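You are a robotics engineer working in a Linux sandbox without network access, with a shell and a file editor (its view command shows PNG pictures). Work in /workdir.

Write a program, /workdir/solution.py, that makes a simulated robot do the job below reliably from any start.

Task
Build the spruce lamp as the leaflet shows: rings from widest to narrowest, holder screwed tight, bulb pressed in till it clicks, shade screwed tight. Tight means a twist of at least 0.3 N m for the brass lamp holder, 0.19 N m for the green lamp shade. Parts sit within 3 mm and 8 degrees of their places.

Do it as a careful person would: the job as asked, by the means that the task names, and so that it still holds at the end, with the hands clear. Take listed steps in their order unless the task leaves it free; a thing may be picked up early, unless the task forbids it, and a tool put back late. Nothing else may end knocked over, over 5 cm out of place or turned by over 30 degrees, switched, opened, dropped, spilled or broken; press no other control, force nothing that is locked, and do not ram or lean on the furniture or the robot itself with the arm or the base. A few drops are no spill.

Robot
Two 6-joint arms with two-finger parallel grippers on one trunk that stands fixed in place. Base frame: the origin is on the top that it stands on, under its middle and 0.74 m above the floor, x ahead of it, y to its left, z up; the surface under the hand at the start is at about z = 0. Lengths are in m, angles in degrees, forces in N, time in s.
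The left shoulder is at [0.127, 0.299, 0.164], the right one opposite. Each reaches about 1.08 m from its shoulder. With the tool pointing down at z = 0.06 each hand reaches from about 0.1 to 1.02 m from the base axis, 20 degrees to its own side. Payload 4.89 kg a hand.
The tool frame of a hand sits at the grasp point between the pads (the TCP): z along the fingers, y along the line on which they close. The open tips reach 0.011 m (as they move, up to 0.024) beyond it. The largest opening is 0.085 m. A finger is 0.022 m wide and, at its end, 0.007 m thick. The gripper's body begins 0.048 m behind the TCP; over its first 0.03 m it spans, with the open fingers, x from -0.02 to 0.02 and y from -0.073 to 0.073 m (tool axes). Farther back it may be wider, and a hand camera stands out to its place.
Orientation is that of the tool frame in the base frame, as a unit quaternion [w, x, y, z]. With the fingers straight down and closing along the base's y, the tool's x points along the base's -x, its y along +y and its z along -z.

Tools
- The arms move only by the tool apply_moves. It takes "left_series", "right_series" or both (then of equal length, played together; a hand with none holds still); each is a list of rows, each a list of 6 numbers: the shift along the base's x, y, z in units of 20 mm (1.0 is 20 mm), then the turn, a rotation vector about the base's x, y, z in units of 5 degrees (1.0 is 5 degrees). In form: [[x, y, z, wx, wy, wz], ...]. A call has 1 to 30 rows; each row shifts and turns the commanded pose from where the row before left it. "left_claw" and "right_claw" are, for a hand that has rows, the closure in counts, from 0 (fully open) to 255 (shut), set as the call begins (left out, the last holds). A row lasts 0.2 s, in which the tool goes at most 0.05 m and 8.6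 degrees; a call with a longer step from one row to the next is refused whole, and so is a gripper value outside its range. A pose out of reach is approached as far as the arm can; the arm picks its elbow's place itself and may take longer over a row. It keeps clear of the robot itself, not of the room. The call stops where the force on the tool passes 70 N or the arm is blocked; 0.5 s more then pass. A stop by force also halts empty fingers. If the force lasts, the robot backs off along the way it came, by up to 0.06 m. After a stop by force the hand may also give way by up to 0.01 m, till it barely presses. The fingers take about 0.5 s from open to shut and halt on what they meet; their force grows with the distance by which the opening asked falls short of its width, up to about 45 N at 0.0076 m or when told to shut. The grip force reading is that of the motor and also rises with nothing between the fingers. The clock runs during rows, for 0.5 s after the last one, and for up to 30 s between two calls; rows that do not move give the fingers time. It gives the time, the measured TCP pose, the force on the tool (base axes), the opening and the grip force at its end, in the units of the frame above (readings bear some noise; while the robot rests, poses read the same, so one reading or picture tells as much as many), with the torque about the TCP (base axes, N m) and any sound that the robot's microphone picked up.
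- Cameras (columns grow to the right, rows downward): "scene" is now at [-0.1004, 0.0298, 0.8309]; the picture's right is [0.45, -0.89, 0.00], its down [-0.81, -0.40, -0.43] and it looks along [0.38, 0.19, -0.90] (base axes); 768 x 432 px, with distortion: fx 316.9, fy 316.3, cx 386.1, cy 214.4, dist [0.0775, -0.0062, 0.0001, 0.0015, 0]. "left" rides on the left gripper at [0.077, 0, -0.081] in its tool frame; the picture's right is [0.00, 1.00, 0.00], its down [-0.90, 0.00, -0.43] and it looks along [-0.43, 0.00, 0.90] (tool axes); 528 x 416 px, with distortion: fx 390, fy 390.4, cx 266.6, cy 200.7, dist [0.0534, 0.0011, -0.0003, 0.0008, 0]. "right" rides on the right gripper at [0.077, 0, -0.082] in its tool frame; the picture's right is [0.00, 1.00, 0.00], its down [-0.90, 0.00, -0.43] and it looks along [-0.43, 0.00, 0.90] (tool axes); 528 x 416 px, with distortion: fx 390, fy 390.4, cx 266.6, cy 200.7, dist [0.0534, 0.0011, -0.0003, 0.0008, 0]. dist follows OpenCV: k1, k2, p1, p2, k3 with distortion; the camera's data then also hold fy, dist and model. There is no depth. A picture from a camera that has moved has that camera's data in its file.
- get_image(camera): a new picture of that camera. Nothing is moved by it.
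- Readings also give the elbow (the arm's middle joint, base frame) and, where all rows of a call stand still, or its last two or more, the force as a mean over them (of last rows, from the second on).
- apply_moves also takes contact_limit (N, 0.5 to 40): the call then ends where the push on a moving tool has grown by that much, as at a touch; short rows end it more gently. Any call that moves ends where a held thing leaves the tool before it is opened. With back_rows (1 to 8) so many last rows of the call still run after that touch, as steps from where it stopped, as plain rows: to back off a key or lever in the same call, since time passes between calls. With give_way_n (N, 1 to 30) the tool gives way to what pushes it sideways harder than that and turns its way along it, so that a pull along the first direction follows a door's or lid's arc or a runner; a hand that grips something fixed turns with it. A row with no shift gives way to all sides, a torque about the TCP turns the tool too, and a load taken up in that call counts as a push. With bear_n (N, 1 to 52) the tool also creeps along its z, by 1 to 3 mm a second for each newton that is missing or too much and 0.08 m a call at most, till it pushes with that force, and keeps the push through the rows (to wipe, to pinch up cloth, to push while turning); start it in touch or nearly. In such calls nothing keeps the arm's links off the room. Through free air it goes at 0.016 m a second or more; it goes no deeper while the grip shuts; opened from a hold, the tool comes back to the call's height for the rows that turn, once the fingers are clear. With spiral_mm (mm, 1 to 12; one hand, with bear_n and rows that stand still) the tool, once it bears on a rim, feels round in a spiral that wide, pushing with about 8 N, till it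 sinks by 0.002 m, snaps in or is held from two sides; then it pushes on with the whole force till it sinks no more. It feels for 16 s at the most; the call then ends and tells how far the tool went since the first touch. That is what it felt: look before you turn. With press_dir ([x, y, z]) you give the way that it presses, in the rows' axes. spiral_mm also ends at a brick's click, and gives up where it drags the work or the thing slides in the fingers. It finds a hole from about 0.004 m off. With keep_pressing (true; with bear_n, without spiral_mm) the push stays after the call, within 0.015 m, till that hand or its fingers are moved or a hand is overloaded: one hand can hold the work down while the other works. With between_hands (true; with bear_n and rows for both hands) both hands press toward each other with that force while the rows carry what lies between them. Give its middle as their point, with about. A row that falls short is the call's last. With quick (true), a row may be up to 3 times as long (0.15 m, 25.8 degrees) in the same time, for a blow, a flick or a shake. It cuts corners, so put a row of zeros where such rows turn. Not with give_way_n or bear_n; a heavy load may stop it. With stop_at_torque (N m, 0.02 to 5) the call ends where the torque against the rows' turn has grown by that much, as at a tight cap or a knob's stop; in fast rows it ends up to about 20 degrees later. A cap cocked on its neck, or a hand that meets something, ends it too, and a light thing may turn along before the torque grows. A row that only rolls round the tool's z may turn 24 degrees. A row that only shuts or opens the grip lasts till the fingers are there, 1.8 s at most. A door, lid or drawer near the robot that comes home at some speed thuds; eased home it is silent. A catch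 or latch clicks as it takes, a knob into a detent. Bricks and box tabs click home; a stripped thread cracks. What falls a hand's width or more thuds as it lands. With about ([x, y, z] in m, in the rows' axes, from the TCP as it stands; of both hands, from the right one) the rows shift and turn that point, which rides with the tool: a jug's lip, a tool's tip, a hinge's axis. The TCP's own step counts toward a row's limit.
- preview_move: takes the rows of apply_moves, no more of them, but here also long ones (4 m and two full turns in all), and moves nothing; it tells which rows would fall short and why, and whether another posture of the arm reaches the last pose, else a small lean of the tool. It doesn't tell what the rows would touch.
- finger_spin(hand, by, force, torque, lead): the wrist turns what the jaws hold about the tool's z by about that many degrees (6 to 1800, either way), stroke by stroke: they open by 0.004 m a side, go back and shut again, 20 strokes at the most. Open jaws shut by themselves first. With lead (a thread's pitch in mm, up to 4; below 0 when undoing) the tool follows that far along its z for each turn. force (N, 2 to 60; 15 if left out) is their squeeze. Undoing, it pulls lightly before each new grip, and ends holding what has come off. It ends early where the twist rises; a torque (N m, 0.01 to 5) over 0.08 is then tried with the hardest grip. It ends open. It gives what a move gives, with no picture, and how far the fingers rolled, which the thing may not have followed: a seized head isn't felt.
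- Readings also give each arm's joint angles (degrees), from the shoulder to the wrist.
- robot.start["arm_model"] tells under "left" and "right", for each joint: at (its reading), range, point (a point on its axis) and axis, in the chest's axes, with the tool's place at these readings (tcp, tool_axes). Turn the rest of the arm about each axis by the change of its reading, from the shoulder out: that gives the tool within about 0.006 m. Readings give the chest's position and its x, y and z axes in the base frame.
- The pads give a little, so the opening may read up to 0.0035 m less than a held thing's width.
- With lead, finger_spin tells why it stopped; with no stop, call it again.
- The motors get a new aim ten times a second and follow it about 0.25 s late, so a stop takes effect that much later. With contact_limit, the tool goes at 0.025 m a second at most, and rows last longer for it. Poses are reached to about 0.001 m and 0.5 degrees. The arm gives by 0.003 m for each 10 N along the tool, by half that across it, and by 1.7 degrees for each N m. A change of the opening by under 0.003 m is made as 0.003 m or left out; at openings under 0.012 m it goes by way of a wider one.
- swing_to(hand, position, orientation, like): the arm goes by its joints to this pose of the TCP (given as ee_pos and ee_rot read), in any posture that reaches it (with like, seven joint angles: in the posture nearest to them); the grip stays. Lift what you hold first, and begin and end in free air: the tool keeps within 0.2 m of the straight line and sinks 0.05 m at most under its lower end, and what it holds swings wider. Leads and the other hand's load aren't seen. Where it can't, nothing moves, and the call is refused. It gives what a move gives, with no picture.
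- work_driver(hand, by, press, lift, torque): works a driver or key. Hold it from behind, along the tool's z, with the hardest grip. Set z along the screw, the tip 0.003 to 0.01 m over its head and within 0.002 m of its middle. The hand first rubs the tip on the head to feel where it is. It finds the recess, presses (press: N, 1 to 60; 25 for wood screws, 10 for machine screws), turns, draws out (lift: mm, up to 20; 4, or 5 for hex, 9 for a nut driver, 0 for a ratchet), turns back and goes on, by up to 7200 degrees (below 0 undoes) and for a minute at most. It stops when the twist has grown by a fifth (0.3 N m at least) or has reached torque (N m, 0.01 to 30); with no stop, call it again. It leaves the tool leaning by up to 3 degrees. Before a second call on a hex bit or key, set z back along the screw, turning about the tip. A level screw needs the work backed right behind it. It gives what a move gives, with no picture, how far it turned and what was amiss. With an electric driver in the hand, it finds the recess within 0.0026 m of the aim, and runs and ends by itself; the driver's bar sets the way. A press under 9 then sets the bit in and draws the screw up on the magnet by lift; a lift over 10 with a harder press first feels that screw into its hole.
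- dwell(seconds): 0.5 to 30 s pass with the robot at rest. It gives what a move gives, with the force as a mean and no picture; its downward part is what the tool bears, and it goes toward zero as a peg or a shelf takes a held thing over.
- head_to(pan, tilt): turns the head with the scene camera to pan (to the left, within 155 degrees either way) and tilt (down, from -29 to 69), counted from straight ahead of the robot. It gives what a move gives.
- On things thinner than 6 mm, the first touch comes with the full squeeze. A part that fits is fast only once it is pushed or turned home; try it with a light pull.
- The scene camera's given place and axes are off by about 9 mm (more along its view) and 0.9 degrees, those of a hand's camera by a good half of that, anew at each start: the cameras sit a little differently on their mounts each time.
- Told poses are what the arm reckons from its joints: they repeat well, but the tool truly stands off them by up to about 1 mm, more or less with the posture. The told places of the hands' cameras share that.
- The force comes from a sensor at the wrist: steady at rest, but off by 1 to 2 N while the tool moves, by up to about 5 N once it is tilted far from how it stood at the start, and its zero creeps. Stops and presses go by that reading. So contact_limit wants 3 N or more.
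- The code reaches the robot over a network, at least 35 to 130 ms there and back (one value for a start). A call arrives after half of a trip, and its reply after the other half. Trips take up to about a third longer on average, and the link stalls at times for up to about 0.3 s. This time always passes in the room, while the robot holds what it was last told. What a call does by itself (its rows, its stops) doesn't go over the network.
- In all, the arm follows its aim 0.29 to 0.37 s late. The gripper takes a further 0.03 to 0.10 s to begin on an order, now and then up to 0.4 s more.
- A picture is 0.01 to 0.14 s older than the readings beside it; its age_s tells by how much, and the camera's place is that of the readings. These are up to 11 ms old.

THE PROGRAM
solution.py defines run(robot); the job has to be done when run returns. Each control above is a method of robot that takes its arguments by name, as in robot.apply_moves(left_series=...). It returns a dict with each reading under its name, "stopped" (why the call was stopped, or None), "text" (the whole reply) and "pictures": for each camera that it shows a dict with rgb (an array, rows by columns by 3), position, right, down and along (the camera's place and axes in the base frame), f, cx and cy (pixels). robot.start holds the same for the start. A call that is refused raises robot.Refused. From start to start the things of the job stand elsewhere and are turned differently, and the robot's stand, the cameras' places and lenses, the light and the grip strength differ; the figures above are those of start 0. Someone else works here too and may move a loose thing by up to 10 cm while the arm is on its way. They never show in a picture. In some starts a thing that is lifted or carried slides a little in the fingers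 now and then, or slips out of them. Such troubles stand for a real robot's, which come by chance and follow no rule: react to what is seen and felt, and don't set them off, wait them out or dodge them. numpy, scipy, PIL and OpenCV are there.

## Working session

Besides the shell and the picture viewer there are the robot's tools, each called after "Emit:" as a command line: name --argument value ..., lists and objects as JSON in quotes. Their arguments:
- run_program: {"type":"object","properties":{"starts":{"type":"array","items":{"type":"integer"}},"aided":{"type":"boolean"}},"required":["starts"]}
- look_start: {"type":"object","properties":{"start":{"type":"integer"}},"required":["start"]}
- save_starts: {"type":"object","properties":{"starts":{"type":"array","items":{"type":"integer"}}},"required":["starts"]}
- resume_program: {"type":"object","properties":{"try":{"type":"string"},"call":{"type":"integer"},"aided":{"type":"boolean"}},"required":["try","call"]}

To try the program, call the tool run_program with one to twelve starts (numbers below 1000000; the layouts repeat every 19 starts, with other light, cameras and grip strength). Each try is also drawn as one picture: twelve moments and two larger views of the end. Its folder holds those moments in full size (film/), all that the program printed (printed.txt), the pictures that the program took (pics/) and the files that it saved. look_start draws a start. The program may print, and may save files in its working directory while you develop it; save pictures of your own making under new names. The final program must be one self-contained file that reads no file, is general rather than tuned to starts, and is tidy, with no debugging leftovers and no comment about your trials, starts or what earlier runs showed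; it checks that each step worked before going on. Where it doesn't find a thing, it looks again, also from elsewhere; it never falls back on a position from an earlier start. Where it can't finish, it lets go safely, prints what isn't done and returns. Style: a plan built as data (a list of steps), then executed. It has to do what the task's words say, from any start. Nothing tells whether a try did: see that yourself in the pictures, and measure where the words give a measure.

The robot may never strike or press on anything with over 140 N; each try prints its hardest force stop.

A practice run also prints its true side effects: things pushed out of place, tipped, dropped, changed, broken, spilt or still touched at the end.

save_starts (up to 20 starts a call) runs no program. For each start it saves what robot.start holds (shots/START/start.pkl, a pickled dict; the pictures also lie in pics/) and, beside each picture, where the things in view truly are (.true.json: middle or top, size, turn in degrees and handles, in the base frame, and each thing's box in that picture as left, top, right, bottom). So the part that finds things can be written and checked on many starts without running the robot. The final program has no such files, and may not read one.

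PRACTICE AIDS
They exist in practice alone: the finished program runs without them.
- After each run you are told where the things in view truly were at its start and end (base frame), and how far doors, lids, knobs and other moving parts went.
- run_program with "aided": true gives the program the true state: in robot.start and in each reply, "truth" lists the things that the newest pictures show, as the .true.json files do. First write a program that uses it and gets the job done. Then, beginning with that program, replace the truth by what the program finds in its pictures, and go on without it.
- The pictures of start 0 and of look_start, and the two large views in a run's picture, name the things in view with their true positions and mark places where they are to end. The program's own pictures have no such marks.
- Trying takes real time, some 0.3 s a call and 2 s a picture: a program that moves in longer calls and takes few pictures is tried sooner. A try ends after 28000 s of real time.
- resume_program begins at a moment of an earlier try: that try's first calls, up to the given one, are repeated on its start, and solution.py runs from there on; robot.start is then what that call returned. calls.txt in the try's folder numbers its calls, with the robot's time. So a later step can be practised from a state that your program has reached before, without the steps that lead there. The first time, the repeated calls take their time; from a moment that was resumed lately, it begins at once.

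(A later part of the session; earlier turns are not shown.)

```bash
cd /workdir && cat src/c_camera.py src/d_parts.py
```

```text
# ----------------------------------------------------------------------------- pictures

WOOD_TINT = np.array([0.285, 0, -0.25])


def ramp(x, zero, one):
    return np.clip((x - zero) / (one - zero), 0, 1)


def sample(image, pixels):
    """Values of an image at a two-dimensional array of pixels."""
    return cv2.remap(image, pixels.astype(np.float32), None, cv2.INTER_LINEAR, borderMode=cv2.BORDER_REPLICATE)


def white_balance(views):
    """Channel gains that give the wooden table its known tint."""
    logs = np.log(np.vstack([cv2.blur(view.rgb, (5, 5))[::4, ::4].reshape(-1, 3) for view in views]) + 4.0)
    tint = logs - logs[:, 1:2]
    wood = (np.abs(tint - WOOD_TINT).max(1) < 0.15) & (np.abs(logs[:, 1] - np.log(130)) < 0.35)
    return np.exp(WOOD_TINT - np.median(tint[wood], 0)) if wood.sum() > 200 else np.ones(3)


class View:
    """A picture with its camera. `tool` is the hand's pose and `blockers` are balls that may hide things."""

    def __init__(self, picture, tool=None, opening=None, blockers=np.zeros((0, 4))):
        axes = np.array([picture["right"], picture["down"], picture["along"]]).T
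        self.told = self.place = pose(picture["position"], Rotation.from_matrix(axes).as_matrix())
        self.rgb = np.asarray(picture["rgb"])
        self.focal = np.array([picture["f"], picture.get("fy", picture["f"])])
        self.middle = np.array([picture["cx"], picture["cy"]])
        self.lens = np.array(picture.get("dist", np.zeros(5)), float)
        self.tool, self.opening, self.blockers = tool, opening, blockers
        self.colours = self.shading = self.free_range = None

    def develop(self, fault, gains):
        """Corrects the camera's pose and colours, and works out the maps that the finders use."""
        self.place = self.told @ fault
        image = self.rgb.astype(np.float32) * gains.astype(np.float32)
        self.shading = np.sqrt(cv2.GaussianBlur(image, (0, 0), 0.7) + 10)
        r, g, b = np.moveaxis(cv2.GaussianBlur(image, (0, 0), 0.9) + 4, -1, 0)
        red, blue = np.log(r / g), np.log(b / g)
        glare = ramp(g, 170, 235)
        yellow = ramp(blue + 0.9 * red - 0.08 * glare, -0.1, -0.24) * ramp(red, -0.02, 0.06) * ramp(g, 15, 30)
        warm = ramp(red - blue + 0.16 * glare, 0.28, 0.44)
        green = ramp(g - r, 3, 10) * ramp(blue, 0.15, 0.05)
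        lean = cv2.GaussianBlur((g - b) / (g + 26), (0, 0), 1.3)
        usual = np.median(lean[green > 0.9]) if (green > 0.9).mean() > 0.15 else 0.048
        pale = np.maximum(ramp(lean - np.clip(usual, 0.038, 0.056), 0.008, 0.024), ramp(g, 135, 165))
        white = (1 - warm) * ramp(red, -0.1, -0.04) * ramp(g, 45, 70)
        disc = cv2.getStructuringElement(cv2.MORPH_ELLIPSE, (5, 5))
        white, yellow = [cv2.morphologyEx(mask, cv2.MORPH_OPEN, disc) for mask in (white, yellow)]
        self.colours = dict(white=white, yellow=yellow, wood=warm * (1 - yellow), green=green, pale=green * pale,
                            bulb=cv2.morphologyEx(np.maximum(white, yellow), cv2.MORPH_CLOSE, disc),
                            black=ramp(g, 85, 65) * (1 - green) * (1 - warm))
        self.free_range = self.range_to_blockers()
        return self

    def range_to_blockers(self):
        """For each pixel, how far its ray goes before it meets a blocker or a finger."""
        height, width = self.rgb.shape[:2]
        coarse = np.mgrid[2:height:4, 2:width:4][::-1]
        rays = self.bearings(coarse.reshape(2, -1).T) @ self.place[:3, :3].T
        offsets = self.blockers[:, :3] - self.eye
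        along = rays @ offsets.T
        room = self.blockers[:, 3] ** 2 - (offsets ** 2).sum(1) + along ** 2
        ranges = np.where((room > 0) & (along > 0), along - np.sqrt(np.abs(room)), 9).min(1, initial=9)
        ranges = cv2.resize(ranges.reshape(coarse.shape[1:]).astype(np.float32), (width, height),
                            interpolation=cv2.INTER_NEAREST)
        if self.tool is not None:
            tip = tip_reach(self.opening)
            for side in (-1, 1):
                corners = [[x, side * (self.opening / 2 + y), tip + z] for x in (-0.0125, 0.0125)
                           for y, z in ((-0.001, 0.001), (0.009, 0.001), (0.022, -0.02), (0.024, -0.05), (0, -0.05))]
                hull = cv2.convexHull(self.project(apply(self.tool, corners)).round().astype(np.int32))
                cv2.fillConvexPoly(ranges, hull, 0)
        return ranges

    @property
    def eye(self):
        return self.place[:3, 3]

    def project(self, points):
        """Pixels of points; those behind the camera or far off its axis land far outside the picture."""
        local = (np.asarray(points) - self.eye) @ self.place[:3, :3]
        depth = np.maximum(local[..., 2], 0.25 * np.hypot(local[..., 0], local[..., 1]) + 1e-9)
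        x, y = local[..., 0] / depth, local[..., 1] / depth
        k1, k2, p1, p2 = self.lens[:4]
        r2 = np.minimum(x * x + y * y, 3)
        bend = 1 + k1 * r2 + k2 * r2 * r2
        bent = np.stack([x * bend + 2 * p1 * x * y + p2 * (r2 + 2 * x * x),
                         y * bend + 2 * p2 * x * y + p1 * (r2 + 2 * y * y)], -1)
        return bent * self.focal + self.middle

    def bearings(self, pixels):
        """Unit rays through pixels, in the camera's axes."""
        flat = ((np.asarray(pixels, float) - self.middle) / self.focal).reshape(-1, 1, 2)
        flat = cv2.undistortPoints(flat, np.eye(3), self.lens).reshape(-1, 2)
        return unit(np.c_[flat, np.ones(len(flat))])

    def sees(self, points, pixels=None, held=False):
        """Which points lie inside the picture with nothing known in front; fingers hide nothing that they hold."""
        pixels = self.project(points) if pixels is None else pixels
        limit = np.array(self.rgb.shape[1::-1]) - 3
        inside = np.all((pixels >= 2) & (pixels <= limit), axis=-1)
        if held:
            return inside
        cells = np.clip(pixels, 0, limit).astype(int)
        return inside & (np.linalg.norm(points - self.eye, axis=-1) < self.free_range[cells[..., 1], cells[..., 0]])


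def plane_grid(frame, length, width, step):
    """Points that cover a rectangle in the x-y plane of a frame."""
    u, v = np.meshgrid(np.arange(-length / 2, length / 2, step), np.arange(-width / 2, width / 2, step))
    return apply(frame, np.stack([u, v, np.zeros_like(u)], -1))


def colour_votes(views, grid, colours, least_views=1):
    """For each colour, the share of the views that show it at each point of a grid."""
    votes, count = np.zeros((len(colours), *grid.shape[:2])), np.zeros(grid.shape[:2])
    for view in views:
        pixels = view.project(grid)
        seen = view.sees(grid, pixels)
        count += seen
        votes += [sample(view.colours[colour], pixels) * seen for colour in colours]
    return votes / np.maximum(count, least_views)


def feature_matches(views):
    """Rows of (view, other view, bearing, other bearing, on wood) for features that two views share."""
    detector = cv2.SIFT_create(1500, contrastThreshold=0.006, edgeThreshold=15)
    found, rows = [], []
    for view in views:
        mask = cv2.erode(np.uint8(view.free_range > 1), np.ones((25, 25)))
        keys, marks = detector.detectAndCompute(cv2.cvtColor(view.rgb, cv2.COLOR_RGB2GRAY), mask)
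        pixels = np.array([key.pt for key in keys] or [[0, 0]]) - 0.25
        wood = sample(cv2.blur(view.colours["wood"], (9, 9)), pixels[None])[0] > 0.7
        found.append((view.bearings(pixels), marks if len(keys) > 1 else None, wood))
    for i, (bearings, marks, wood) in enumerate(found):
        for j, (other_bearings, other_marks, _) in enumerate(found[:i]):
            if marks is not None and other_marks is not None:
                rows += [(i, j, *bearings[a.queryIdx], *other_bearings[a.trainIdx], wood[a.queryIdx])
                         for a, b in cv2.BFMatcher().knnMatch(marks, other_marks, k=2) if a.distance < 0.8 * b.distance]
    return np.array(rows).reshape(-1, 9)


def calibrate(views):
    """The error of a hand camera's told pose, from features in several views, and those features' places.

    Rays to a feature must meet, and rays to the table's grain must meet at the table's height.
    """
    matches = feature_matches(views)
    told = np.array([view.told for view in views])
    first, second, wood = matches[:, 0].astype(int), matches[:, 1].astype(int), matches[:, 8] > 0

    def fault(x):
        return pose(x[:3] / 1000, Rotation.from_rotvec(x[3:], degrees=True).as_matrix())

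    def misses(x):
        places = told @ fault(x)
        (a, da), (b, db) = [(places[k, :3, 3], np.einsum("nij,nj->ni", places[k, :3, :3], matches[:, c:c + 3]))
                            for k, c in ((first, 2), (second, 5))]
        normal = np.cross(da, db)
        square = (normal ** 2).sum(1) + 1e-9
        points = a + da * ((np.cross(b - a, db) * normal).sum(1) / square)[:, None]
        on_table = (a - da * a[:, 2:] / da[:, 2:]) - (b - db * b[:, 2:] / db[:, 2:])
        return 1000 * on_table[:, :2], 1000 * ((b - a) * normal).sum(1) / np.sqrt(square), points

    x = np.zeros(6)
    for gate, scale in ((40, 5), (8, 1.5), (2.5, 0.5)):
        on_table, apart, points = misses(x)
        grain = wood & (np.linalg.norm(on_table, axis=1) < gate) & (points[:, 2] < 0.02)
        free = ~wood & (np.abs(apart) < gate) & (np.abs(points[:, 2] - 0.14) < 0.16)

        def residuals(guess):
            on_table, apart, _ = misses(guess)
            return np.r_[on_table[grain].ravel(), apart[free], guess * [0.06, 0.06, 0.06, 0.6, 0.6, 0.6]]

        x = least_squares(residuals, x, loss="cauchy", f_scale=scale).x
    if grain.sum() < 40:
        raise Setback("too little of the table's grain is seen to calibrate the hand camera")
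    return fault(x), misses(x)[2][free]


# ----------------------------------------------------------------------------- the parts and their outlines


class Shape:
    """A turned part. `outline` is its half section in mm, as (radius, height, how plainly that edge shows).

    It runs anticlockwise from the lower inner corner; heights count from the part's middle.
    """

    CELL = 0.00025

    def __init__(self, colour, outline):
        self.colour = colour
        self.corners = np.array(outline, float)[:, :2] / 1000
        self.plainness = np.array(outline, float)[:, 2]
        self.radius, self.half = self.corners.max(0)
        size = (int(2 * self.half / self.CELL) + 17, int(self.radius / self.CELL) + 9)
        section = cv2.fillPoly(np.zeros(size, np.uint8), [self.cells(*self.corners.T).T.astype(np.int32)], 1)
        self.section = cv2.erode(section, np.ones((3, 3))) > 0
        self.known_edges = {}

    def cells(self, radius, height):
        return np.round(np.array([radius, height + self.half + 8 * self.CELL]) / self.CELL).astype(int)

    def blocks(self, points, directions, steps):
        """Whether the material is met at these distances along rays from points."""
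        way = points[:, None] + directions[:, None] * steps[:, None]
        columns, rows = self.cells(np.hypot(way[..., 0], way[..., 1]), way[..., 2])
        height, width = self.section.shape
        return self.section[np.clip(rows, 0, height - 1), np.clip(columns, 0, width - 1)].any(1)

    def edges(self, elevation, distance):
        """Points, tangents, weights and is-it-the-silhouette of the edges seen from an eye in the x-z plane."""
        key = (round(elevation / 3), round(np.log(distance) * 5))
        if key not in self.known_edges:
            self.known_edges[key] = self.trace(turn(Y, -3 * key[0])[:, 0] * np.exp(key[1] / 5))
        return self.known_edges[key]

    def trace(self, eye):
        points, tangents, weights = [], [], []
        for (r, h), (r1, h1), plain in zip(self.corners, np.roll(self.corners, -1, 0), self.plainness):
            if r > 0:
                around = np.linspace(0, 2 * np.pi, int(np.clip(2000 * r, 20, 55)), endpoint=False)
                points += [np.c_[r * np.cos(around), r * np.sin(around), np.full(len(around), h)]]
                tangents += [np.c_[-np.sin(around), np.cos(around), 0 * around]]
                weights += [np.full(len(around), plain)]
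            cosine = (r + (r1 - r) * (eye[2] - h) / (h1 - h)) / (eye[0] + 1e-9) if h1 > h else 1
            if abs(cosine) < 1:
                count = int(np.clip((h1 - h) / 0.002, 2, 14))
                for sine in np.array([-1, 1]) * np.sqrt(1 - cosine ** 2):
                    a, b = np.array([[r * cosine, r * sine, h], [r1 * cosine, r1 * sine, h1]])
                    points += [np.linspace(a, b, 2 * count + 1)[1::2]]
                    tangents += [np.tile(unit(b - a), (count, 1))]
                    weights += [np.zeros(count)]
        points, tangents, weights = np.vstack(points), np.vstack(tangents), np.concatenate(weights)
        rays = unit(eye - points)
        across = np.cross(tangents, rays)
        steps = np.arange(0.0006, 2 * np.hypot(self.radius, self.half), 0.0008)
        ahead, behind = [self.blocks(points + side * 0.0009 * unit(across), rays, np.r_[-steps, steps])
                         for side in (1, -1)]
        outer = ahead != behind
        tangents[ahead] *= -1
        weights = np.where(outer, np.maximum(weights, 1), weights)
        keep = ~self.blocks(points, rays, steps) & (weights > 0) & (np.linalg.norm(across, axis=1) > 0.15)
        return points[keep], tangents[keep], weights[keep], outer[keep]


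@dataclass(eq=False)
class Kind:
    """A part of the kit: its shape, the width and heights at which it is held, and its middle's height when built."""

    name: str
    shape: Shape
    width: float
    band: tuple
    seat: float


def ring_shape(diameter):
    r = 500 * diameter
    return Shape("white", [(5.2, -8, 2), (r, -8, 1), (r - 2.4, 0, 0), (r, 0, 0), (r - 2.4, 8, 0.7), (5.2, 8, 2)])


BOARD_SIZE, BOARD_TOP = (0.6, 0.26), 0.012
FOOT_SIZE, FOOT_TOP, POST_TOP = (0.09, 0.09), 0.034, 0.144
RINGS = [Kind(f"ring {k + 1}", ring_shape(diameter), diameter, (-0.008, 0.008), FOOT_TOP + 0.008 + 0.016 * k)
         for k, diameter in enumerate((0.059, 0.0525, 0.046, 0.0395, 0.033, 0.0265))]
HOLDER = Kind("the holder", Shape("yellow", [
    (5, -14, 1), (14, -14, 0), (14, -11.8, 0), (19.7, -11.8, 0.5), (19.9, -0.7, 0.7), (14.2, -0.7, 0.3),
    (13.8, 14, 1.5), (5.9, 14, 1.5), (5.9, 4, 0), (0, 4, 0), (0, 0, 0), (5, 0, 0)]), 0.04, (-0.012, 0), 0.144)
BULB = Kind("the bulb", Shape("bulb", [
    (0, -21, 0), (4, -21, 1), (4, -13, 0), (9, -13, 1), (9, -4.5, 1), (9, 15.5, 0), (3.5, 20.5, 0), (0, 21, 0)]),
    0.018, (-0.006, 0.016), 0.17)
SHADE = Kind("the shade", Shape("pale", [
    (15, -30, 0.5), (20.3, -30, 0.5), (28, -15.5, 0), (28, 30, 1.5), (25.2, 30, 1.5), (25.2, -14, 0), (18, -22, 0),
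    (15, -22, 0)]), 0.056, (-0.006, 0.03), 0.174)
STAND = Shape("black", [(5, -4, 0), (12, -4, 0), (12, 4, 1), (5, 4, 0.5)])
POST_END = Shape("yellow", [(0, -6, 0), (5, -6, 0), (5, 5, 0), (4.3, 6, 1), (0, 6, 0)])


@dataclass
class Sighting:
    """Where a shape lies: its middle, the direction of its upper end, and how well the pictures agree (0 to 1)."""

    shape: Shape
    centre: np.ndarray
    axis: np.ndarray
    score: float = 0.0

    @property
    def solid(self):
        return Cylinder(self.centre, self.axis, self.shape.radius, self.shape.half)

    @property
    def rims(self):
        """Points on all its round edges, as balls without size."""
        circle = np.array([heading(angle) for angle in range(0, 360, 15)])
        points = np.vstack([r * circle + h * Z for r, h in self.shape.corners])
        return np.c_[apply(pose(self.centre, frame_about(self.axis)), points), np.zeros(len(points))]

    def moved(self, T):
        return Sighting(self.shape, apply(T, self.centre), T[:3, :3] @ self.axis, self.score)


def edge_evidence(view, thing, reach, held):
    """Searches a picture across a thing's predicted edges, up to `reach` metres to either side.

    Returns the edge points, the direction in which each can be measured, how far off each was found,
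    its weight, and the agreement of the whole outline; or None where too little of it is in view.
    """
    toward = view.eye - thing.centre
    distance = np.linalg.norm(toward)
    sideways = unit(np.cross(thing.axis, toward) + 1e-9 * frame_about(thing.axis)[:, 0])
    axes = np.c_[np.cross(sideways, thing.axis), sideways, thing.axis]
    points, tangents, weights, outer = thing.shape.edges(90 - angle_between(thing.axis, toward), distance)
    points = points @ axes.T + thing.centre
    across = unit(np.cross(tangents @ axes.T, view.eye - points))
    pixels, beside = view.project(np.array([points, points + 0.001 * across]))
    seen = view.sees(points, pixels, held)
    if seen.mean() < 0.45 or not (seen & outer).any():
        return None
    points, across, pixels, weights, outer = [a[seen] for a in (points, across, pixels, weights, outer)]
    normal = beside[seen] - pixels
    per_metre = 1000 * np.linalg.norm(normal, axis=1)
    span = max(reach * per_metre.mean(), 2)
    stride = max(span / 12, 0.7)
    steps = stride * np.arange(-int(span / stride) - 2, int(span / stride) + 3)
    way = pixels[:, None] + steps[:, None] * unit(normal)[:, None]
    shading, colour = sample(view.shading, way), sample(view.colours[thing.shape.colour], way)
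    change = (shading[:, 2:] - shading[:, :-2]) / 2
    tint = change - change.mean(-1, keepdims=True)
    strength = np.sqrt(change.mean(-1) ** 2 + 4 * (tint ** 2).sum(-1))
    fall = (colour[:, :-2] - colour[:, 2:]) / 2
    strength = np.where(outer[:, None], np.maximum(strength * (0.4 + np.clip(5 * fall, -0.3, 0.6)), 0), strength)
    best = (np.sqrt(strength) * np.exp(-0.5 * (steps[1:-1] / span) ** 2))[:, 1:-1].argmax(1) + 1
    before, peak, after = [strength[np.arange(len(best)), best + k] for k in (-1, 0, 1)]
    nudge = np.clip(0.5 * (after - before) / np.maximum(2 * peak - before - after, 1e-6), -1, 1)
    found = steps[1:-1][best] + stride * nudge
    clear = ramp(peak, 0.03, 0.2) * (peak >= np.maximum(before, after))
    slack = np.maximum(0.0008 * per_metre, 1)
    agreement = np.average(clear / (1 + (found / slack) ** 2), weights=weights)
    aside = np.array([[-1], [1]]) * (1.5 + 0.001 * per_metre.mean())
    probes = pixels[outer, None] + aside * unit(normal)[outer, None]
    inside, outside = sample(view.colours[thing.shape.colour], probes).mean(0)
    return points, across, found / per_metre, weights * clear, per_metre.mean(), (agreement + inside - outside) / 2


def fit(thing, views, reaches=(0.004, 0.003, 0.002, 0.0015, 0.0015), shift=0.02, tilt=60.0, held=False):
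    """Moves a thing till its edges lie on those in the views.

    `shift` (along the base's axes) and `tilt` say how far it may be off where it is believed to be.
    """
    start, pivots = thing, frame_about(thing.axis).T[:2]
    prior = 1 / np.r_[np.broadcast_to(shift, 3), np.radians([tilt, tilt])] ** 2
    x = np.zeros(5)
    for reach in reaches:
        normal, right, scores = np.diag(prior), -prior * x, []
        for view in views:
            evidence = edge_evidence(view, thing, reach, held)
            if evidence is None:
                continue
            points, across, off, weights, per_metre, score = evidence
            slopes = np.c_[across, np.cross(points - thing.centre, across) @ pivots.T]
            noise = np.hypot(0.7 / per_metre, 0.0003)
            weights = weights / (1 + (off / max(reach / 2, noise)) ** 2) * 20 / len(off) / noise ** 2
            normal, right = normal + slopes.T * weights @ slopes, right + slopes.T @ (weights * off)
            scores.append(score)
        if not scores:
            return Sighting(start.shape, start.centre, start.axis, 0.0)
        x = x + np.linalg.solve(normal, right)
        thing = Sighting(start.shape, start.centre + x[:3],
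                         Rotation.from_rotvec(x[3:] @ pivots).apply(start.axis), float(np.mean(scores)))
    return thing
```

```bash
cd /workdir && cat src/e_finders.py
```

```text
# ----------------------------------------------------------------------------- finding things

KIT = [*RINGS, HOLDER, BULB, SHADE]
MAT_SIZE = (0.592, 0.252)
LEAFLET_WIDTH, LEAFLET_LENGTH, LEAFLET_LEAN = 0.42, 0.31, 30
GOOD_SCORE, FAINT_SCORE = 0.42, 0.3
DIRECTIONS = np.array([turn(Z, yaw) @ turn(Y, tilt) @ Z for tilt in range(0, 181, 10)
                       for yaw in np.linspace(0, 360, int(36 * np.sin(np.radians(tilt))) + 1, endpoint=False)])


def find_rectangle(views, region, size, colours, step):
    """Pose of a level rectangle of known size, within a box, that has the first colour and lies amid the second."""
    span = 2 * np.hypot(*region.half[:2])
    grid = plane_grid(pose(region.place[:3, 3]), span, span, step)
    votes = np.where(region.distance(grid) < 0, np.subtract(*colour_votes(views, grid, colours)), -1).astype(np.float32)
    window = 2 * (np.array(size) / step / 2).astype(int) + 1

    def best_place(yaw):
        warp = cv2.getRotationMatrix2D((len(votes) / 2, len(votes) / 2), yaw, 1)
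        turned = cv2.warpAffine(votes, warp, votes.shape)
        contrast = cv2.blur(turned, window) - 0.5 * cv2.blur(turned, window + 2 * (window.min() // 4))
        _, value, _, cell = cv2.minMaxLoc(contrast)
        return value, yaw, tuple(cv2.invertAffineTransform(warp) @ [*cell, 1])

    yaw = max(map(best_place, np.arange(-45.0, 135, 3)))[1]
    value, yaw, cell = max(map(best_place, yaw + np.arange(-3, 3, 0.2)))
    if value < 0.3:
        raise Setback(f"no {colours[0]} patch of {size[0]} by {size[1]} m is in view")
    return pose(grid[0, 0] + step * np.r_[cell, 0], turn(Z, yaw))


def find_leaflet(views, features, board):
    """The leaflet as a solid: its face is the plane, leaning away from the board, on which most features lie."""
    features = features[features[:, 2] > 0.01]
    bins = np.arange(-1, 1, 0.002)
    faces = []
    for yaw in np.arange(0, 360, 0.5):
        axes = turn(Z, yaw) @ turn(X, 90 - LEAFLET_LEAN)
        counts = np.convolve(np.histogram((features - board[:3, 3]) @ axes[:, 2], bins)[0], [1, 2, 1], "same")
        faces.append((counts.max(), yaw, bins[counts.argmax()] + 0.001))
    count, yaw, offset = max(faces)
    if count < 20:
        raise Setback("the leaflet is not in view")
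    axes = turn(Z, yaw) @ turn(X, 90 - LEAFLET_LEAN)
    foot = board[:3, 3] + offset * axes[:, 2]
    foot -= axes[:, 1] * foot[2] / axes[2, 1]
    strip = plane_grid(pose(foot + 0.04 * axes[:, 1], axes), 1.4, 0.07, 0.004)
    paper, wood = colour_votes(views, strip, ["white", "wood"]).mean(1)
    middle = strip[0, np.convolve(paper - wood, np.ones(int(LEAFLET_WIDTH / 0.004)), "same").argmax()]
    middle = foot + axes @ [(middle - foot) @ axes[:, 0], LEAFLET_LENGTH / 2, -0.1]
    return Box(pose(middle, axes), (LEAFLET_WIDTH / 2 + 0.004, LEAFLET_LENGTH / 2 + 0.004, 0.1))


def views_of_point(views, point, count=5):
    return sorted([view for view in views if view.sees(point)], key=lambda v: np.linalg.norm(v.eye - point))[:count]


def tangent_planes(views, seed, colour, radius):
    """Planes, as outward normal and offset, that graze the patch of colour which each view shows at a point."""
    planes = []
    for view in views:
        axes = frame_about(seed - view.eye)
        grid = plane_grid(pose(seed, axes), 2 * radius, 2 * radius, 0.0007)
        pixels = view.project(grid)
        seen = view.sees(grid, pixels)
        labels = ndimage.label(ndimage.binary_opening(seen & (sample(view.colours[colour], pixels) > 0.5),
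                                                      iterations=2))[0]
        central = labels[(labels > 0) & (np.linalg.norm(grid - seed, axis=-1) < radius / 3)]
        if central.size:
            patch = labels == np.bincount(central).argmax()
            points, whole = grid[patch], ndimage.binary_erosion(seen, iterations=3)[patch]
            for outward in (axes @ heading(angle) for angle in range(0, 360, 20)):
                k = (points @ outward).argmax()
                ray = unit(points[k] - view.eye)
                normal = unit(outward - ray * (outward @ ray))
                planes += [[*normal, normal @ view.eye]] * int(whole[k])
    return np.array(planes).reshape(-1, 4)


def inscribed(shape, planes, count):
    """The few poses, unlike each other, in which a shape best touches all the planes; with their misfits."""
    normals, along = planes[:, :3], DIRECTIONS @ planes[:, :3].T
    reach = np.max([r * np.sqrt(np.abs(1 - along ** 2)) + h * along for r, h in shape.corners], axis=0)
    wanted, weights = planes[:, 3] - reach, np.ones_like(reach)
    for _ in range(6):
        weighted = normals.T * weights[:, None]
        centres = np.linalg.solve(weighted @ normals + 1e-9 * np.eye(3), weighted @ wanted[..., None])[..., 0]
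        weights = 1 / (1 + ((centres @ normals.T - wanted) / 0.0012) ** 2)
    misfit, poses = -np.log(weights).mean(1), []
    for _ in range(count):
        k = misfit.argmin()
        poses.append((misfit[k], Sighting(shape, centres[k], DIRECTIONS[k])))
        misfit[DIRECTIONS @ DIRECTIONS[k] > 0.85] = np.inf
    return poses


def fit_level(thing, views, height, reaches=(0.004, 0.003, 0.002, 0.0015), slack=0.0001):
    """Fits a thing that stands upright with its middle at a known height."""
    return fit(Sighting(thing.shape, np.r_[thing.centre[:2], height], Z), views, reaches,
               shift=(0.02, 0.02, slack), tilt=0.01)


def fit_resting(trials, views, supports):
    """The best fit from several first guesses, preferring poses that rest on the supports."""
    def merit(thing):
        return thing.score - 0.15 * ramp(abs(clearance(thing.rims, supports)), 0.001, 0.006)

    best = max([fit(thing, views) for thing in trials], key=merit)
    nudged = [Sighting(best.shape, best.centre + 0.002 * way, unit(best.axis + 0.15 * lean))
              for way, lean in zip((Z, -Z, X, -X, Y, -Y), (0 * Z, 0 * Z, X, -X, Y, -Y))]
    best = max([best] + [fit(thing, views) for thing in nudged], key=merit)
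    for height in (0, BOARD_TOP):
        level = fit_level(best, views, height + best.shape.half, (0.008, 0.005, 0.003, 0.002, 0.0015, 0.0015))
        if merit(level) + 0.04 * (best.axis[2] > 0.99) > merit(best):
            best = level
    return best


def identify(seed, shapes, views, supports):
    """The shape and pose that best explain what the views show at a point, or None."""
    radius = 1.3 * max(np.hypot(shape.radius, shape.half) for shape in shapes)
    planes = {colour: tangent_planes(views, seed, colour, radius) for colour in {shape.colour for shape in shapes}}
    ranked = sorted([entry for shape in shapes if len(planes[shape.colour]) > 18
                     for entry in inscribed(shape, planes[shape.colour], 12)], key=lambda entry: entry[0])
    trials = [thing for misfit, thing in ranked[:12] if misfit < 2 and np.linalg.norm(thing.centre - seed) < radius]
    return fit_resting(trials, views, supports) if trials else None


def find_parts(views, board, fixtures, shapes, margin=0.0):
    """Sightings of the things with these shapes that lie on and around the board, by shape."""
    found = {}
    for colour, heights, family in (("pale", (0.03, 0.045), [SHADE.shape]), ("black", (0.018,), [STAND]),
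                                    ("yellow", (0.01, 0.022), [HOLDER.shape, BULB.shape]),
                                    ("white", (0.01, 0.022), [ring.shape for ring in RINGS])):
        family = [shape for shape in family if shape in shapes]
        grid = np.array([plane_grid(shifted(board, (z - BOARD_TOP) * Z), 0.9 + margin, 0.56 + margin, 0.003)
                         for z in heights])
        votes = np.array([colour_votes(views, level, [colour], 2)[0] ** 2 for level in grid])
        votes *= np.min([solid.distance(grid) for solid in fixtures + [t.solid for t in found.values()]], 0) > 0.005
        for _ in range(25):
            missing = [shape.radius for shape in family if shape not in found]
            if not missing:
                break
            blurred = ndimage.gaussian_filter(votes, (0, max(missing) / 0.006, max(missing) / 0.006))
            if blurred.max() < 0.2:
                break
            seed = grid.reshape(-1, 3)[blurred.argmax()]
            votes[np.linalg.norm((grid - seed)[..., :2], axis=-1) < 0.015] = 0
            thing = identify(seed, family, views_of_point(views, seed), fixtures)
            if thing and thing.score > GOOD_SCORE:
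                votes[thing.solid.distance(grid) < 0.008] = 0
                if thing.shape not in found or thing.score > found[thing.shape].score:
                    found[thing.shape] = thing
    return found


def stack_top(view, post):
    """The height at which the brass post goes into the topmost white ring; that of the foot if there is none."""
    heights = np.arange(FOOT_TOP - 0.01, POST_TOP - 0.002, 0.0005)
    front = np.r_[post + 0.0052 * unit(view.eye[:2] - post), 0] + heights[:, None] * Z
    white = sample(view.colours["white"], view.project(front)[None])[0]
    drop = np.convolve(white, np.r_[-np.ones(12), np.ones(12)] / 12, "valid")
    return heights[drop.argmax() + 12] if drop.max() > 0.5 else FOOT_TOP
```

```bash
cd /workdir && cat src/f_motion.py src/g_cell.py src/h_planning.py
```

```text
# ----------------------------------------------------------------------------- moving an arm

ROW_SHIFT, ROW_TURN, ROWS_PER_CALL = 0.02, 5.0, 30
STILL = [0.0] * 6


def row(shift=(0, 0, 0), spin=(0, 0, 0)):
    return [float(v) for v in np.r_[np.divide(shift, ROW_SHIFT), np.divide(spin, ROW_TURN)]]


class Arm:
    """One arm with its gripper and camera. It keeps track of the commanded pose, which rows add to."""

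    def __init__(self, cell, hand):
        self.cell, self.hand = cell, hand
        self.aim = self.pose
        self.camera_fault, self.camera_gains = np.eye(4), None
        self.held = self.picked_at = None

    def reading(self, name):
        return np.array(self.cell.readings[f"{self.hand}_{name}"], float)

    @property
    def pose(self):
        return pose(self.reading("ee_pos"), Rotation.from_quat(np.roll(self.reading("ee_rot"), -1)).as_matrix())

    @property
    def joints(self):
        return np.delete(self.reading("joint angles"), 2)

    @property
    def opening(self):
        return float(self.reading("gripper_width"))

    @property
    def balls(self):
        return np.vstack([hand_balls(self.opening)] + ([self.held.thing.rims] if self.held else []))

    def look(self):
        picture = self.cell.robot.get_image(camera=self.hand)["pictures"][self.hand]
        view = View(picture, self.pose, self.opening, arm_balls(self.hand, self.joints)[0])
        return view.develop(self.camera_fault, white_balance([view]) if self.camera_gains is None
                            else self.camera_gains)

    def send(self, rows, **options):
        """Plays rows in one call and returns why it stopped, if it did."""
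        reply = self.cell.readings = self.cell.robot.apply_moves(**{f"{self.hand}_series": rows}, **options)
        self.cell.sounds += str(reply.get("heard") or "")
        stop = reply["stopped"] or ("the pose is out of reach" if "out of reach" in reply["text"] else None)
        for step in rows:
            self.aim = pose(self.aim[:3, 3] + ROW_SHIFT * np.array(step[:3]),
                            Rotation.from_rotvec(ROW_TURN * np.array(step[3:]), degrees=True).as_matrix()
                            @ self.aim[:3, :3])
        if stop or "bear_n" in options:
            self.aim = self.pose
        if self.held and ("left the tool" in (stop or "") or self.opening < 0.004):
            name, self.held = self.held.kind.name, None
            raise Setback(f"the {name} slipped out of the fingers")
        return stop

    def follow(self, poses, step=0.045, **options):
        """Goes through poses along straight lines; returns why it stopped on the way, if it did."""
        rows = []
        for A, B in zip([self.aim, *poses], poses):
            shift, spin = difference(A, B)
            count = int(max(np.linalg.norm(shift) / step, np.linalg.norm(spin) / 8.3)) + 1
            rows += [row(shift / count, spin / count)] * count
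        rows.append(STILL)
        for first in range(0, len(rows), ROWS_PER_CALL):
            stop = self.send(rows[first:first + ROWS_PER_CALL], **options)
            if stop:
                return stop
        self.aim = between(self.aim, self.pose, 0.3)
        return None

    def go(self, *poses, **options):
        stop = self.follow(poses, **options)
        if stop:
            raise Setback(f"the {self.hand} hand stopped on its way: {stop.split(';')[0]}")

    def set_opening(self, opening):
        counts = int(np.clip(round(255 * (1 - opening / FULL_OPENING)), 0, 255))
        self.send([STILL], **{f"{self.hand}_claw": counts})

    def let_go(self, opening):
        self.held = None
        self.set_opening(opening)

    def fits(self, joints, balls, solids, margin):
        """Whether the arm, with these balls on its tool, keeps off the solids and the robot itself."""
        if joints is None:
            return False
        trunk, forearm, wrist = arm_balls(self.hand, joints)
        tool = carried(tool_pose(self.hand, joints), balls)
        other = self.cell.resting_balls[OTHER[self.hand]]
        whole = np.vstack([trunk, forearm, wrist, tool])
        return (clearance(tool, solids) > margin and clearance(np.vstack([forearm, wrist]), solids) > 0.015
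                and clearance(whole, MAST) > 0.004 and ball_gap(tool, trunk) > 0.024
                and ball_gap(wrist, trunk) > 0.036 and ball_gap(whole, other) > 0.018)

    def reaches(self, poses, onward):
        """Asks the robot whether it could go along a way from where it stands, and then through further poses."""
        picks = np.unique(np.linspace(0, len(poses) - 1, ROWS_PER_CALL - len(onward)).round().astype(int))
        stops = [self.aim, *[poses[k] for k in picks], *onward]
        rows = [row(*difference(A, B)) for A, B in zip(stops, stops[1:])]
        try:
            return "fall short" not in self.cell.robot.preview_move(**{f"{self.hand}_series": rows})["text"]
        except self.cell.robot.Refused:
            return False

    def joint_line(self, start, end):
        """Joint angles between two postures, about one row apart."""
        coarse = [tool_pose(self.hand, q) for q in np.linspace(start, end, 9)]
        pace = max(max(np.linalg.norm(shift) / 0.042, np.linalg.norm(spin) / 7.8)
                   for shift, spin in map(difference, coarse, coarse[1:]))
        return list(np.linspace(start, end, int(8 * pace) + 2)[1:])

    def route(self, T, onward=()):
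        """Poses of a free way to T: direct if that is clear, else by way of raised poses.

        None if there is no way, or if the arm could not go on from T through the `onward` poses.
        """
        start, end = self.joints, joints_for(self.hand, T)
        if end is None:
            return None
        balls, solids = self.balls, self.cell.solids()
        ends = [(place[:3, 3], clearance(carried(place, balls), solids) - 0.002) for place in (self.aim, T)]

        def margin(joints):
            point = tool_pose(self.hand, joints)[:3, 3]
            return min([0.02] + [room + 0.1 * np.linalg.norm(point - end) for end, room in ends])

        upright = (start + end) / 2
        upright[1:5] = -5, 85, 80, 90
        ways = [[]]
        for height in (0.14, 0.22, 0.28, 0.34, 0.4):
            ways.append([joints_for(self.hand, shifted(place, (height - place[2, 3]) * Z))
                         for place in (self.aim, T) if place[2, 3] < height - 0.005])
        ways += [way[:1] + [upright] + way[1:] for way in ways]
        for way in ways:
            if any(q is None for q in way):
                continue
            stops = [start] + way + [end]
            line = [q for a, b in zip(stops, stops[1:]) for q in self.joint_line(a, b)]
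            halves = (np.array(line) + np.array([start] + line[:-1])) / 2
            if all(self.fits(q, balls, solids, margin(q)) for q in [*line[:-1], *halves[1:]]):
                poses = [tool_pose(self.hand, q) for q in line[:-1]] + [T]
                if self.reaches(poses, onward):
                    return poses
        return None

    def travel(self, T):
        poses = self.route(T)
        if poses is None:
            raise Setback(f"the {self.hand} hand has no free way to {np.round(T[:3, 3], 2)}")
        self.go(*poses)

    def park(self):
        if np.abs(self.joints - PARKED[self.hand]).max() > 3:
            self.travel(tool_pose(self.hand, PARKED[self.hand]))


# ----------------------------------------------------------------------------- the bench

TABLE = Box(pose(-Z), (3, 3, 1))
UNSEEN_ROOM = Box(pose([0, 0, 0]), (3, 3, 0.27))
SURVEY_HEIGHT = 0.32
NEAR_TOUR = [(0.27, -0.02, 180), (0.06, -0.03, 180), (-0.13, -0.03, 180), (-0.12, -0.04, -90),
             (-0.28, -0.02, 0), (-0.09, -0.03, 0), (0.1, -0.02, 0), (0.1, -0.02, -90)]
WIDE_TOUR = [(0.3, -0.08, -90), (0.42, -0.08, -45), (0.32, 0.04, 0), (0.34, 0.14, 90), (0.16, 0.1, 90),
             (0.0, 0.04, 90), (-0.2, 0.02, 90), (-0.26, -0.06, 135), (-0.28, -0.14, 180), (-0.3, -0.14, -90)]


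class Cell:
    """The robot and what it has seen of the bench."""

    def __init__(self, robot):
        self.robot, self.readings = robot, robot.start
        self.arms = {hand: Arm(self, hand) for hand in SIDE}
        self.resting_balls = {hand: np.vstack(arm_balls(hand, arm.joints)) for hand, arm in self.arms.items()}
        self.board = self.foot = self.leaflet = self.post = None
        self.loose, self.built, self.failed_grasps = {}, [], []
        self.sounds, self.tours = "", 0

    def on_post(self, height):
        return np.r_[self.post, height]

    def lamp_top(self):
        return max([POST_TOP] + [kind.seat + kind.shape.half for kind in self.built])

    def fixtures(self):
        """The table, the board, the leaflet, the foot in its jig and the lamp as far as it is built."""
        board = Box(shifted(self.board, -BOARD_TOP * Z), (*np.divide(BOARD_SIZE, 2), BOARD_TOP))
        foot = Box(shifted(self.foot, -FOOT_TOP * Z), (0.055, 0.055, FOOT_TOP))
        lamp = [Cylinder(self.on_post(kind.seat), Z, kind.shape.radius, kind.shape.half) for kind in self.built]
        return [TABLE, board, self.leaflet, foot, Cylinder(self.on_post(0), Z, 0.005, POST_TOP), *lamp]

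    def solids(self, without=None):
        """All that the hands keep off; what lies farther from the board than is searched counts as cluttered."""
        if self.post is None:
            return [UNSEEN_ROOM]
        beyond = [Box(self.board @ pose([u, v, 0]), (1, 1, 0.11))
                  for u, v in ((1.6, 0), (-1.6, 0), (0, 1.45), (0, -1.45))]
        return self.fixtures() + beyond + [thing.solid for shape, thing in self.loose.items() if shape is not without]

    def use(self, hand):
        """Parks the other arm and returns this one."""
        other = self.arms[OTHER[hand]]
        other.park()
        self.resting_balls = {name: np.vstack(arm_balls(name, PARKED[name])) for name in SIDE}
        return self.arms[hand]

    def tour(self, stops):
        """Pictures of the left hand's camera from about these places over the board; no two tours are alike."""
        arm, views = self.use("left"), []
        arm.set_opening(FULL_OPENING)
        aside = 0.025 * (self.tours > 0) * heading(137 * self.tours)
        self.tours += 1
        for u, v, yaw in stops:
            poses = arm.route(self.board @ pose(aside + [u, v, SURVEY_HEIGHT - BOARD_TOP], pointing_down(yaw)))
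            if poses:
                arm.go(*poses)
                views.append(arm.look())
        if len(views) < 4:
            raise Setback("the hand camera cannot get over the board")
        return views

    def map_bench(self):
        """Finds the board, the foot with its post and the leaflet, and calibrates the left hand's camera on the way."""
        scene = View(self.robot.get_image(camera="scene")["pictures"]["scene"])
        scene.develop(np.eye(4), white_balance([scene]))
        in_reach = Box(pose([0.35, 0, BOARD_TOP]), (0.7, 0.9, 1))
        self.board = find_rectangle([scene], in_reach, MAT_SIZE, ("green", "wood"), 0.004)
        arm, views = self.arms["left"], self.tour(NEAR_TOUR)
        gains = white_balance(views)
        fault, features = calibrate([view.develop(np.eye(4), gains) for view in views])
        arm.camera_fault, arm.camera_gains = fault, gains
        views = [view.develop(fault, gains) for view in views]
        self.board = find_rectangle(views, Box(self.board, (0.38, 0.21, 1)), MAT_SIZE, ("green", "wood"), 0.0015)
        over_board = Box(shifted(self.board, (FOOT_TOP - BOARD_TOP) * Z), (*np.divide(MAT_SIZE, 2), 1))
        self.foot = find_rectangle(views, over_board, FOOT_SIZE, ("wood", "green"), 0.0015)
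        self.leaflet, self.post = find_leaflet(views, features, self.board), self.foot[:2, 3]
        if self.sight_lamp(views_of_point(views, self.on_post(POST_TOP)), 0.003) < GOOD_SCORE:
            self.post = None
            raise Setback("the post is not seen on the foot")
        return views

    def find_loose(self, views, margin=0.0):
        """Finds the parts that are not on the lamp yet."""
        lamp = Cylinder(self.on_post(0), Z, 0.012, 0.22)
        wanted = [kind.shape for kind in KIT if kind not in self.built] + [STAND]
        found = find_parts(views, self.board, self.fixtures() + [lamp], wanted, margin)
        self.loose = {shape: thing for shape, thing in found.items() if lamp.distance(thing.centre) > 0}

    def survey(self, wide=False):
        """Looks over the board again, or over the board and the table around it."""
        self.find_loose(self.tour(NEAR_TOUR + WIDE_TOUR * wide), 0.25 * wide)

    def sight_lamp(self, views, doubt):
        """Measures anew where the lamp's axis is, from the post's end or the holder; returns how well they fit."""
        shape, height = (HOLDER.shape, HOLDER.seat) if HOLDER in self.built else (POST_END, POST_TOP - POST_END.half)
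        top = fit(Sighting(shape, self.on_post(height), Z), views, shift=(doubt, doubt, 0.0005), tilt=0.01)
        if top.score > GOOD_SCORE:
            self.post = top.centre[:2]
        return top.score


# ----------------------------------------------------------------------------- choosing grasps

PAD_HALF_WIDTH, PAD_LENGTH = 0.011, 0.034
RELEASE_MARGIN = 0.014
STANDOFF = 0.08


@dataclass
class Grip:
    """A part in the fingers: its kind, where it is in the tool frame, and the width at which it is held."""

    kind: Kind
    thing: Sighting
    width: float

    def tool_pose(self, centre, yaw, tilt=0):
        """The tool's pose that puts the part's middle at a point, with its axis this far from upright."""
        axes = pointing_down(yaw)
        axis = axes @ self.thing.axis
        axes = turn(np.cross(axis, Z) + 1e-9 * Y, angle_between(axis, Z) - tilt) @ axes
        return pose(centre - axes @ self.thing.centre, axes)


@dataclass
class Goal:
    """Where a part is lowered: its middle goes from `entry` straight down to between two heights."""

    entry: np.ndarray
    lowest: float
    highest: float
    tilt: float = 0.0


@dataclass
class Grasp:
    """A way to take a part: with which hand, the tool's pose, the opening on the way in, and the grip it gives."""

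    hand: str
    place: np.ndarray
    opening: float
    grip: Grip


def backed_off(T, distance):
    return shifted(T, -distance * T[:3, 2])


def goal_on_lamp(cell, kind):
    entry = cell.on_post(cell.lamp_top() + kind.shape.half + 0.006)
    if kind in RINGS:
        return Goal(entry, kind.seat + 0.0015, max(kind.seat + 0.004, POST_TOP - 0.016))
    return Goal(entry, kind.seat + (0.001 if kind is BULB else 0.003), kind.seat + 0.005)


def goals_on_board(cell, kind):
    """Free places in good reach of the left hand, for the part as near upright as will do; the bulb is laid flat."""
    spots = plane_grid(cell.board, 0.48, 0.16, 0.02).reshape(-1, 3)
    others = cell.solids(without=kind.shape)[2:]
    room = np.minimum(np.min([solid.distance(spots) for solid in others], axis=0), 0.09)
    reach = np.linalg.norm((spots - SHOULDER["left"])[:, :2], axis=1)
    merit = np.where((reach > 0.25) & (room > kind.shape.radius + 0.015), room - 0.1 * np.abs(reach - 0.36), -1)
    chosen = []
    while merit.max() > -1 and len(chosen) < 4:
        chosen.append(spots[merit.argmax()])
        merit[np.linalg.norm(spots - chosen[-1], axis=1) < 0.07] = -1
    for tilt in (90,) if kind is BULB else (0, 25, 50, 70, 90):
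        rest = BOARD_TOP + (kind.shape.corners @ [np.sin(np.radians(tilt)), -np.cos(np.radians(tilt))]).max()
        for spot in chosen:
            yield Goal(np.r_[spot[:2], rest + 0.03], rest, rest + 0.004, tilt)


def ways_down(arm, grip, goal):
    """Headings of the hand with which a part can be lowered to a goal, each with the height at which it is let go."""
    solids = arm.cell.solids(without=grip.kind.shape)
    balls = np.vstack([hand_balls(grip.width), hand_balls(grip.width + RELEASE_MARGIN)])
    heights = np.arange(goal.lowest, goal.highest + 0.001, 0.002)
    entries = [(yaw, grip.tool_pose(goal.entry, yaw, goal.tilt)) for yaw in range(0, 360, 15)]
    postures = [(joints_for(arm.hand, T), yaw, T) for yaw, T in entries]
    postures = [entry for entry in postures if entry[0] is not None and abs(entry[0][5]) < 150]
    for joints, yaw, T in sorted(postures, key=lambda entry: np.abs(entry[0] - arm.joints).sum()
                                 + 3 * abs(entry[0][4] - 90) + 0.5 * abs(entry[0][5])):
        ends = [shifted(T, (height - goal.entry[2]) * Z) for height in heights]
        free = np.flatnonzero(clearance(np.array([carried(end, balls) for end in ends]), solids) > 0.0015)
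        if free.size and all(arm.fits(joints_for(arm.hand, place), balls, solids, 0.0015) for place in
                             (T, shifted(T, 0.03 * Z), ends[free[0]], backed_off(ends[free[0]], 0.06))):
            yield yaw, heights[free[0]]


def grasp_directions(kind, thing):
    """Tool axes that suit a part, each with a cost, the width held and the line along which the pads touch."""
    level = unit(np.cross(thing.axis, Z) + 1e-9 * X)
    line = thing.centre + np.linspace(*kind.band, 17)[:, None] * thing.axis
    for around in range(0, 360, 15):
        across = turn(thing.axis, around) @ level
        for pitch in range(-130, 131, 10):
            z = turn(across, pitch) @ -thing.axis
            cost = 0.5 * (pitch != 0) + abs(pitch) / 60 + 0.5 * (pitch < -25)
            yield np.c_[np.cross(across, z), across, z], cost, kind.width, line
        for y in (thing.axis, -thing.axis) if kind is BULB else ():
            end = thing.centre + np.linspace(-0.004, 0.004, 17)[:, None] * across
            yield np.c_[np.cross(y, across), y, across], 5, 2 * kind.shape.half, end


def place_fingers(axes, width, line, thing, solids):
    """The best depth, sideways offset and opening for one direction of the tool: (cost, pose, opening) or None."""
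    tip = tip_reach(width)
    spots = np.array([[x, 0, tip - bite] for bite in (0.003, 0.005, 0.007, 0.01, 0.014)
                      for x in (0, 0.003, -0.003, 0.006, -0.006)])
    origins = line.mean(0) - spots @ axes.T
    touch = (line - origins[:, None]) @ axes
    covered = ((np.abs(touch[..., 0]) < PAD_HALF_WIDTH - 0.0015) & (touch[..., 2] < tip - 0.001)
               & (touch[..., 2] > tip - PAD_LENGTH)).mean(1)
    costs = 2 * np.maximum(0.75 - covered, 0) + 40 * np.abs(spots[:, 0]) + 0.1 * ramp(tip - spots[:, 2], 0.01, 0)

    def gaps(balls, others, lift=0.0):
        return clearance(carried(pose(lift * Z, axes), balls) + np.c_[origins, 0 * costs][:, None], others)

    closed, best = gaps(hand_balls(width), solids), None
    for spare, extra in ((0.016, 0), (0.01, 0.3), (0.006, 0.7)):
        balls = hand_balls(width + spare)
        swept = np.vstack([balls] + [balls[::3] - [0, 0, back, 0] for back in (0.012, 0.03, 0.055)])
        total = costs + extra + 0.8 * ramp(gaps(balls, solids, 0.006), 0.008, 0.002)
        total[np.minimum(closed, gaps(swept, solids + [thing.solid])) < 0.002] = np.inf
        k = total.argmin()
        if total[k] < (best[0] if best else np.inf):
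            best = total[k], pose(origins[k], axes), width + spare
        if best and best[0] < costs.min() + 0.3:
            break
    return best


def grasps(cell, hand, kind):
    """The grasps that a hand can make of a loose part, the best first."""
    arm, thing = cell.arms[hand], cell.loose[kind.shape]
    solids = cell.solids(without=kind.shape)
    near = [solid for solid in solids if solid.distance(thing.centre) < 0.2]
    queue = []
    for axes, cost, width, line in grasp_directions(kind, thing):
        lean = angle_between(axes[:, 2], -Z)
        joints = joints_for(hand, pose(thing.centre, axes)) if lean < 66 else None
        if joints is not None:
            tried = sum(angle_between(axes[:, 0], other[:3, 0]) < 25 for other in cell.failed_grasps)
            queue.append((cost + (lean / 40) ** 2 + tried + abs(joints[5]) / 1000, len(queue), axes, width, line, None))
    heapq.heapify(queue)
    while queue:
        cost, number, axes, width, line, placed = heapq.heappop(queue)
        if placed:
            place, opening = placed
            yield cost, Grasp(hand, place, opening, Grip(kind, thing.moved(np.linalg.inv(place)), width))
            continue
        balls = hand_balls(width + 0.016)
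        if arm.fits(joints_for(hand, backed_off(pose(thing.centre, axes), STANDOFF)), balls, solids, 0.003):
            best = place_fingers(axes, width, line, thing, near)
            if best and all(arm.fits(joints_for(hand, T), balls, [TABLE], -1) for T in
                            (best[1], backed_off(best[1], STANDOFF), shifted(best[1], 0.06 * Z))):
                heapq.heappush(queue, (cost + best[0], number, axes, width, line, best[1:]))


def serves(cell, grasp, goal):
    return any(ways_down(cell.arms[grasp.hand], grasp.grip, goal))


def grasps_for_mounting(cell, kind):
    """The grasps from which the left hand can put a part on the lamp."""
    good = (grasp for cost, grasp in islice(grasps(cell, "left", kind), 40) if cost < 4.5)
    return (grasp for grasp in good if serves(cell, grasp, goal_on_lamp(cell, kind)))


def grasps_for_moving(cell, kind):
    """The grasps with which either hand can bring a part into a better place or turn it over."""
    ranked = sorted([(cost + 0.5 * (hand == "right"), grasp) for hand in SIDE
                     for cost, grasp in islice(grasps(cell, hand, kind), 40)], key=lambda entry: entry[0])
    untried = {number: grasp for number, (_, grasp) in enumerate(ranked)}
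    for goal in goals_on_board(cell, kind):
        for number in list(untried):
            if serves(cell, untried[number], goal):
                yield untried.pop(number)
```

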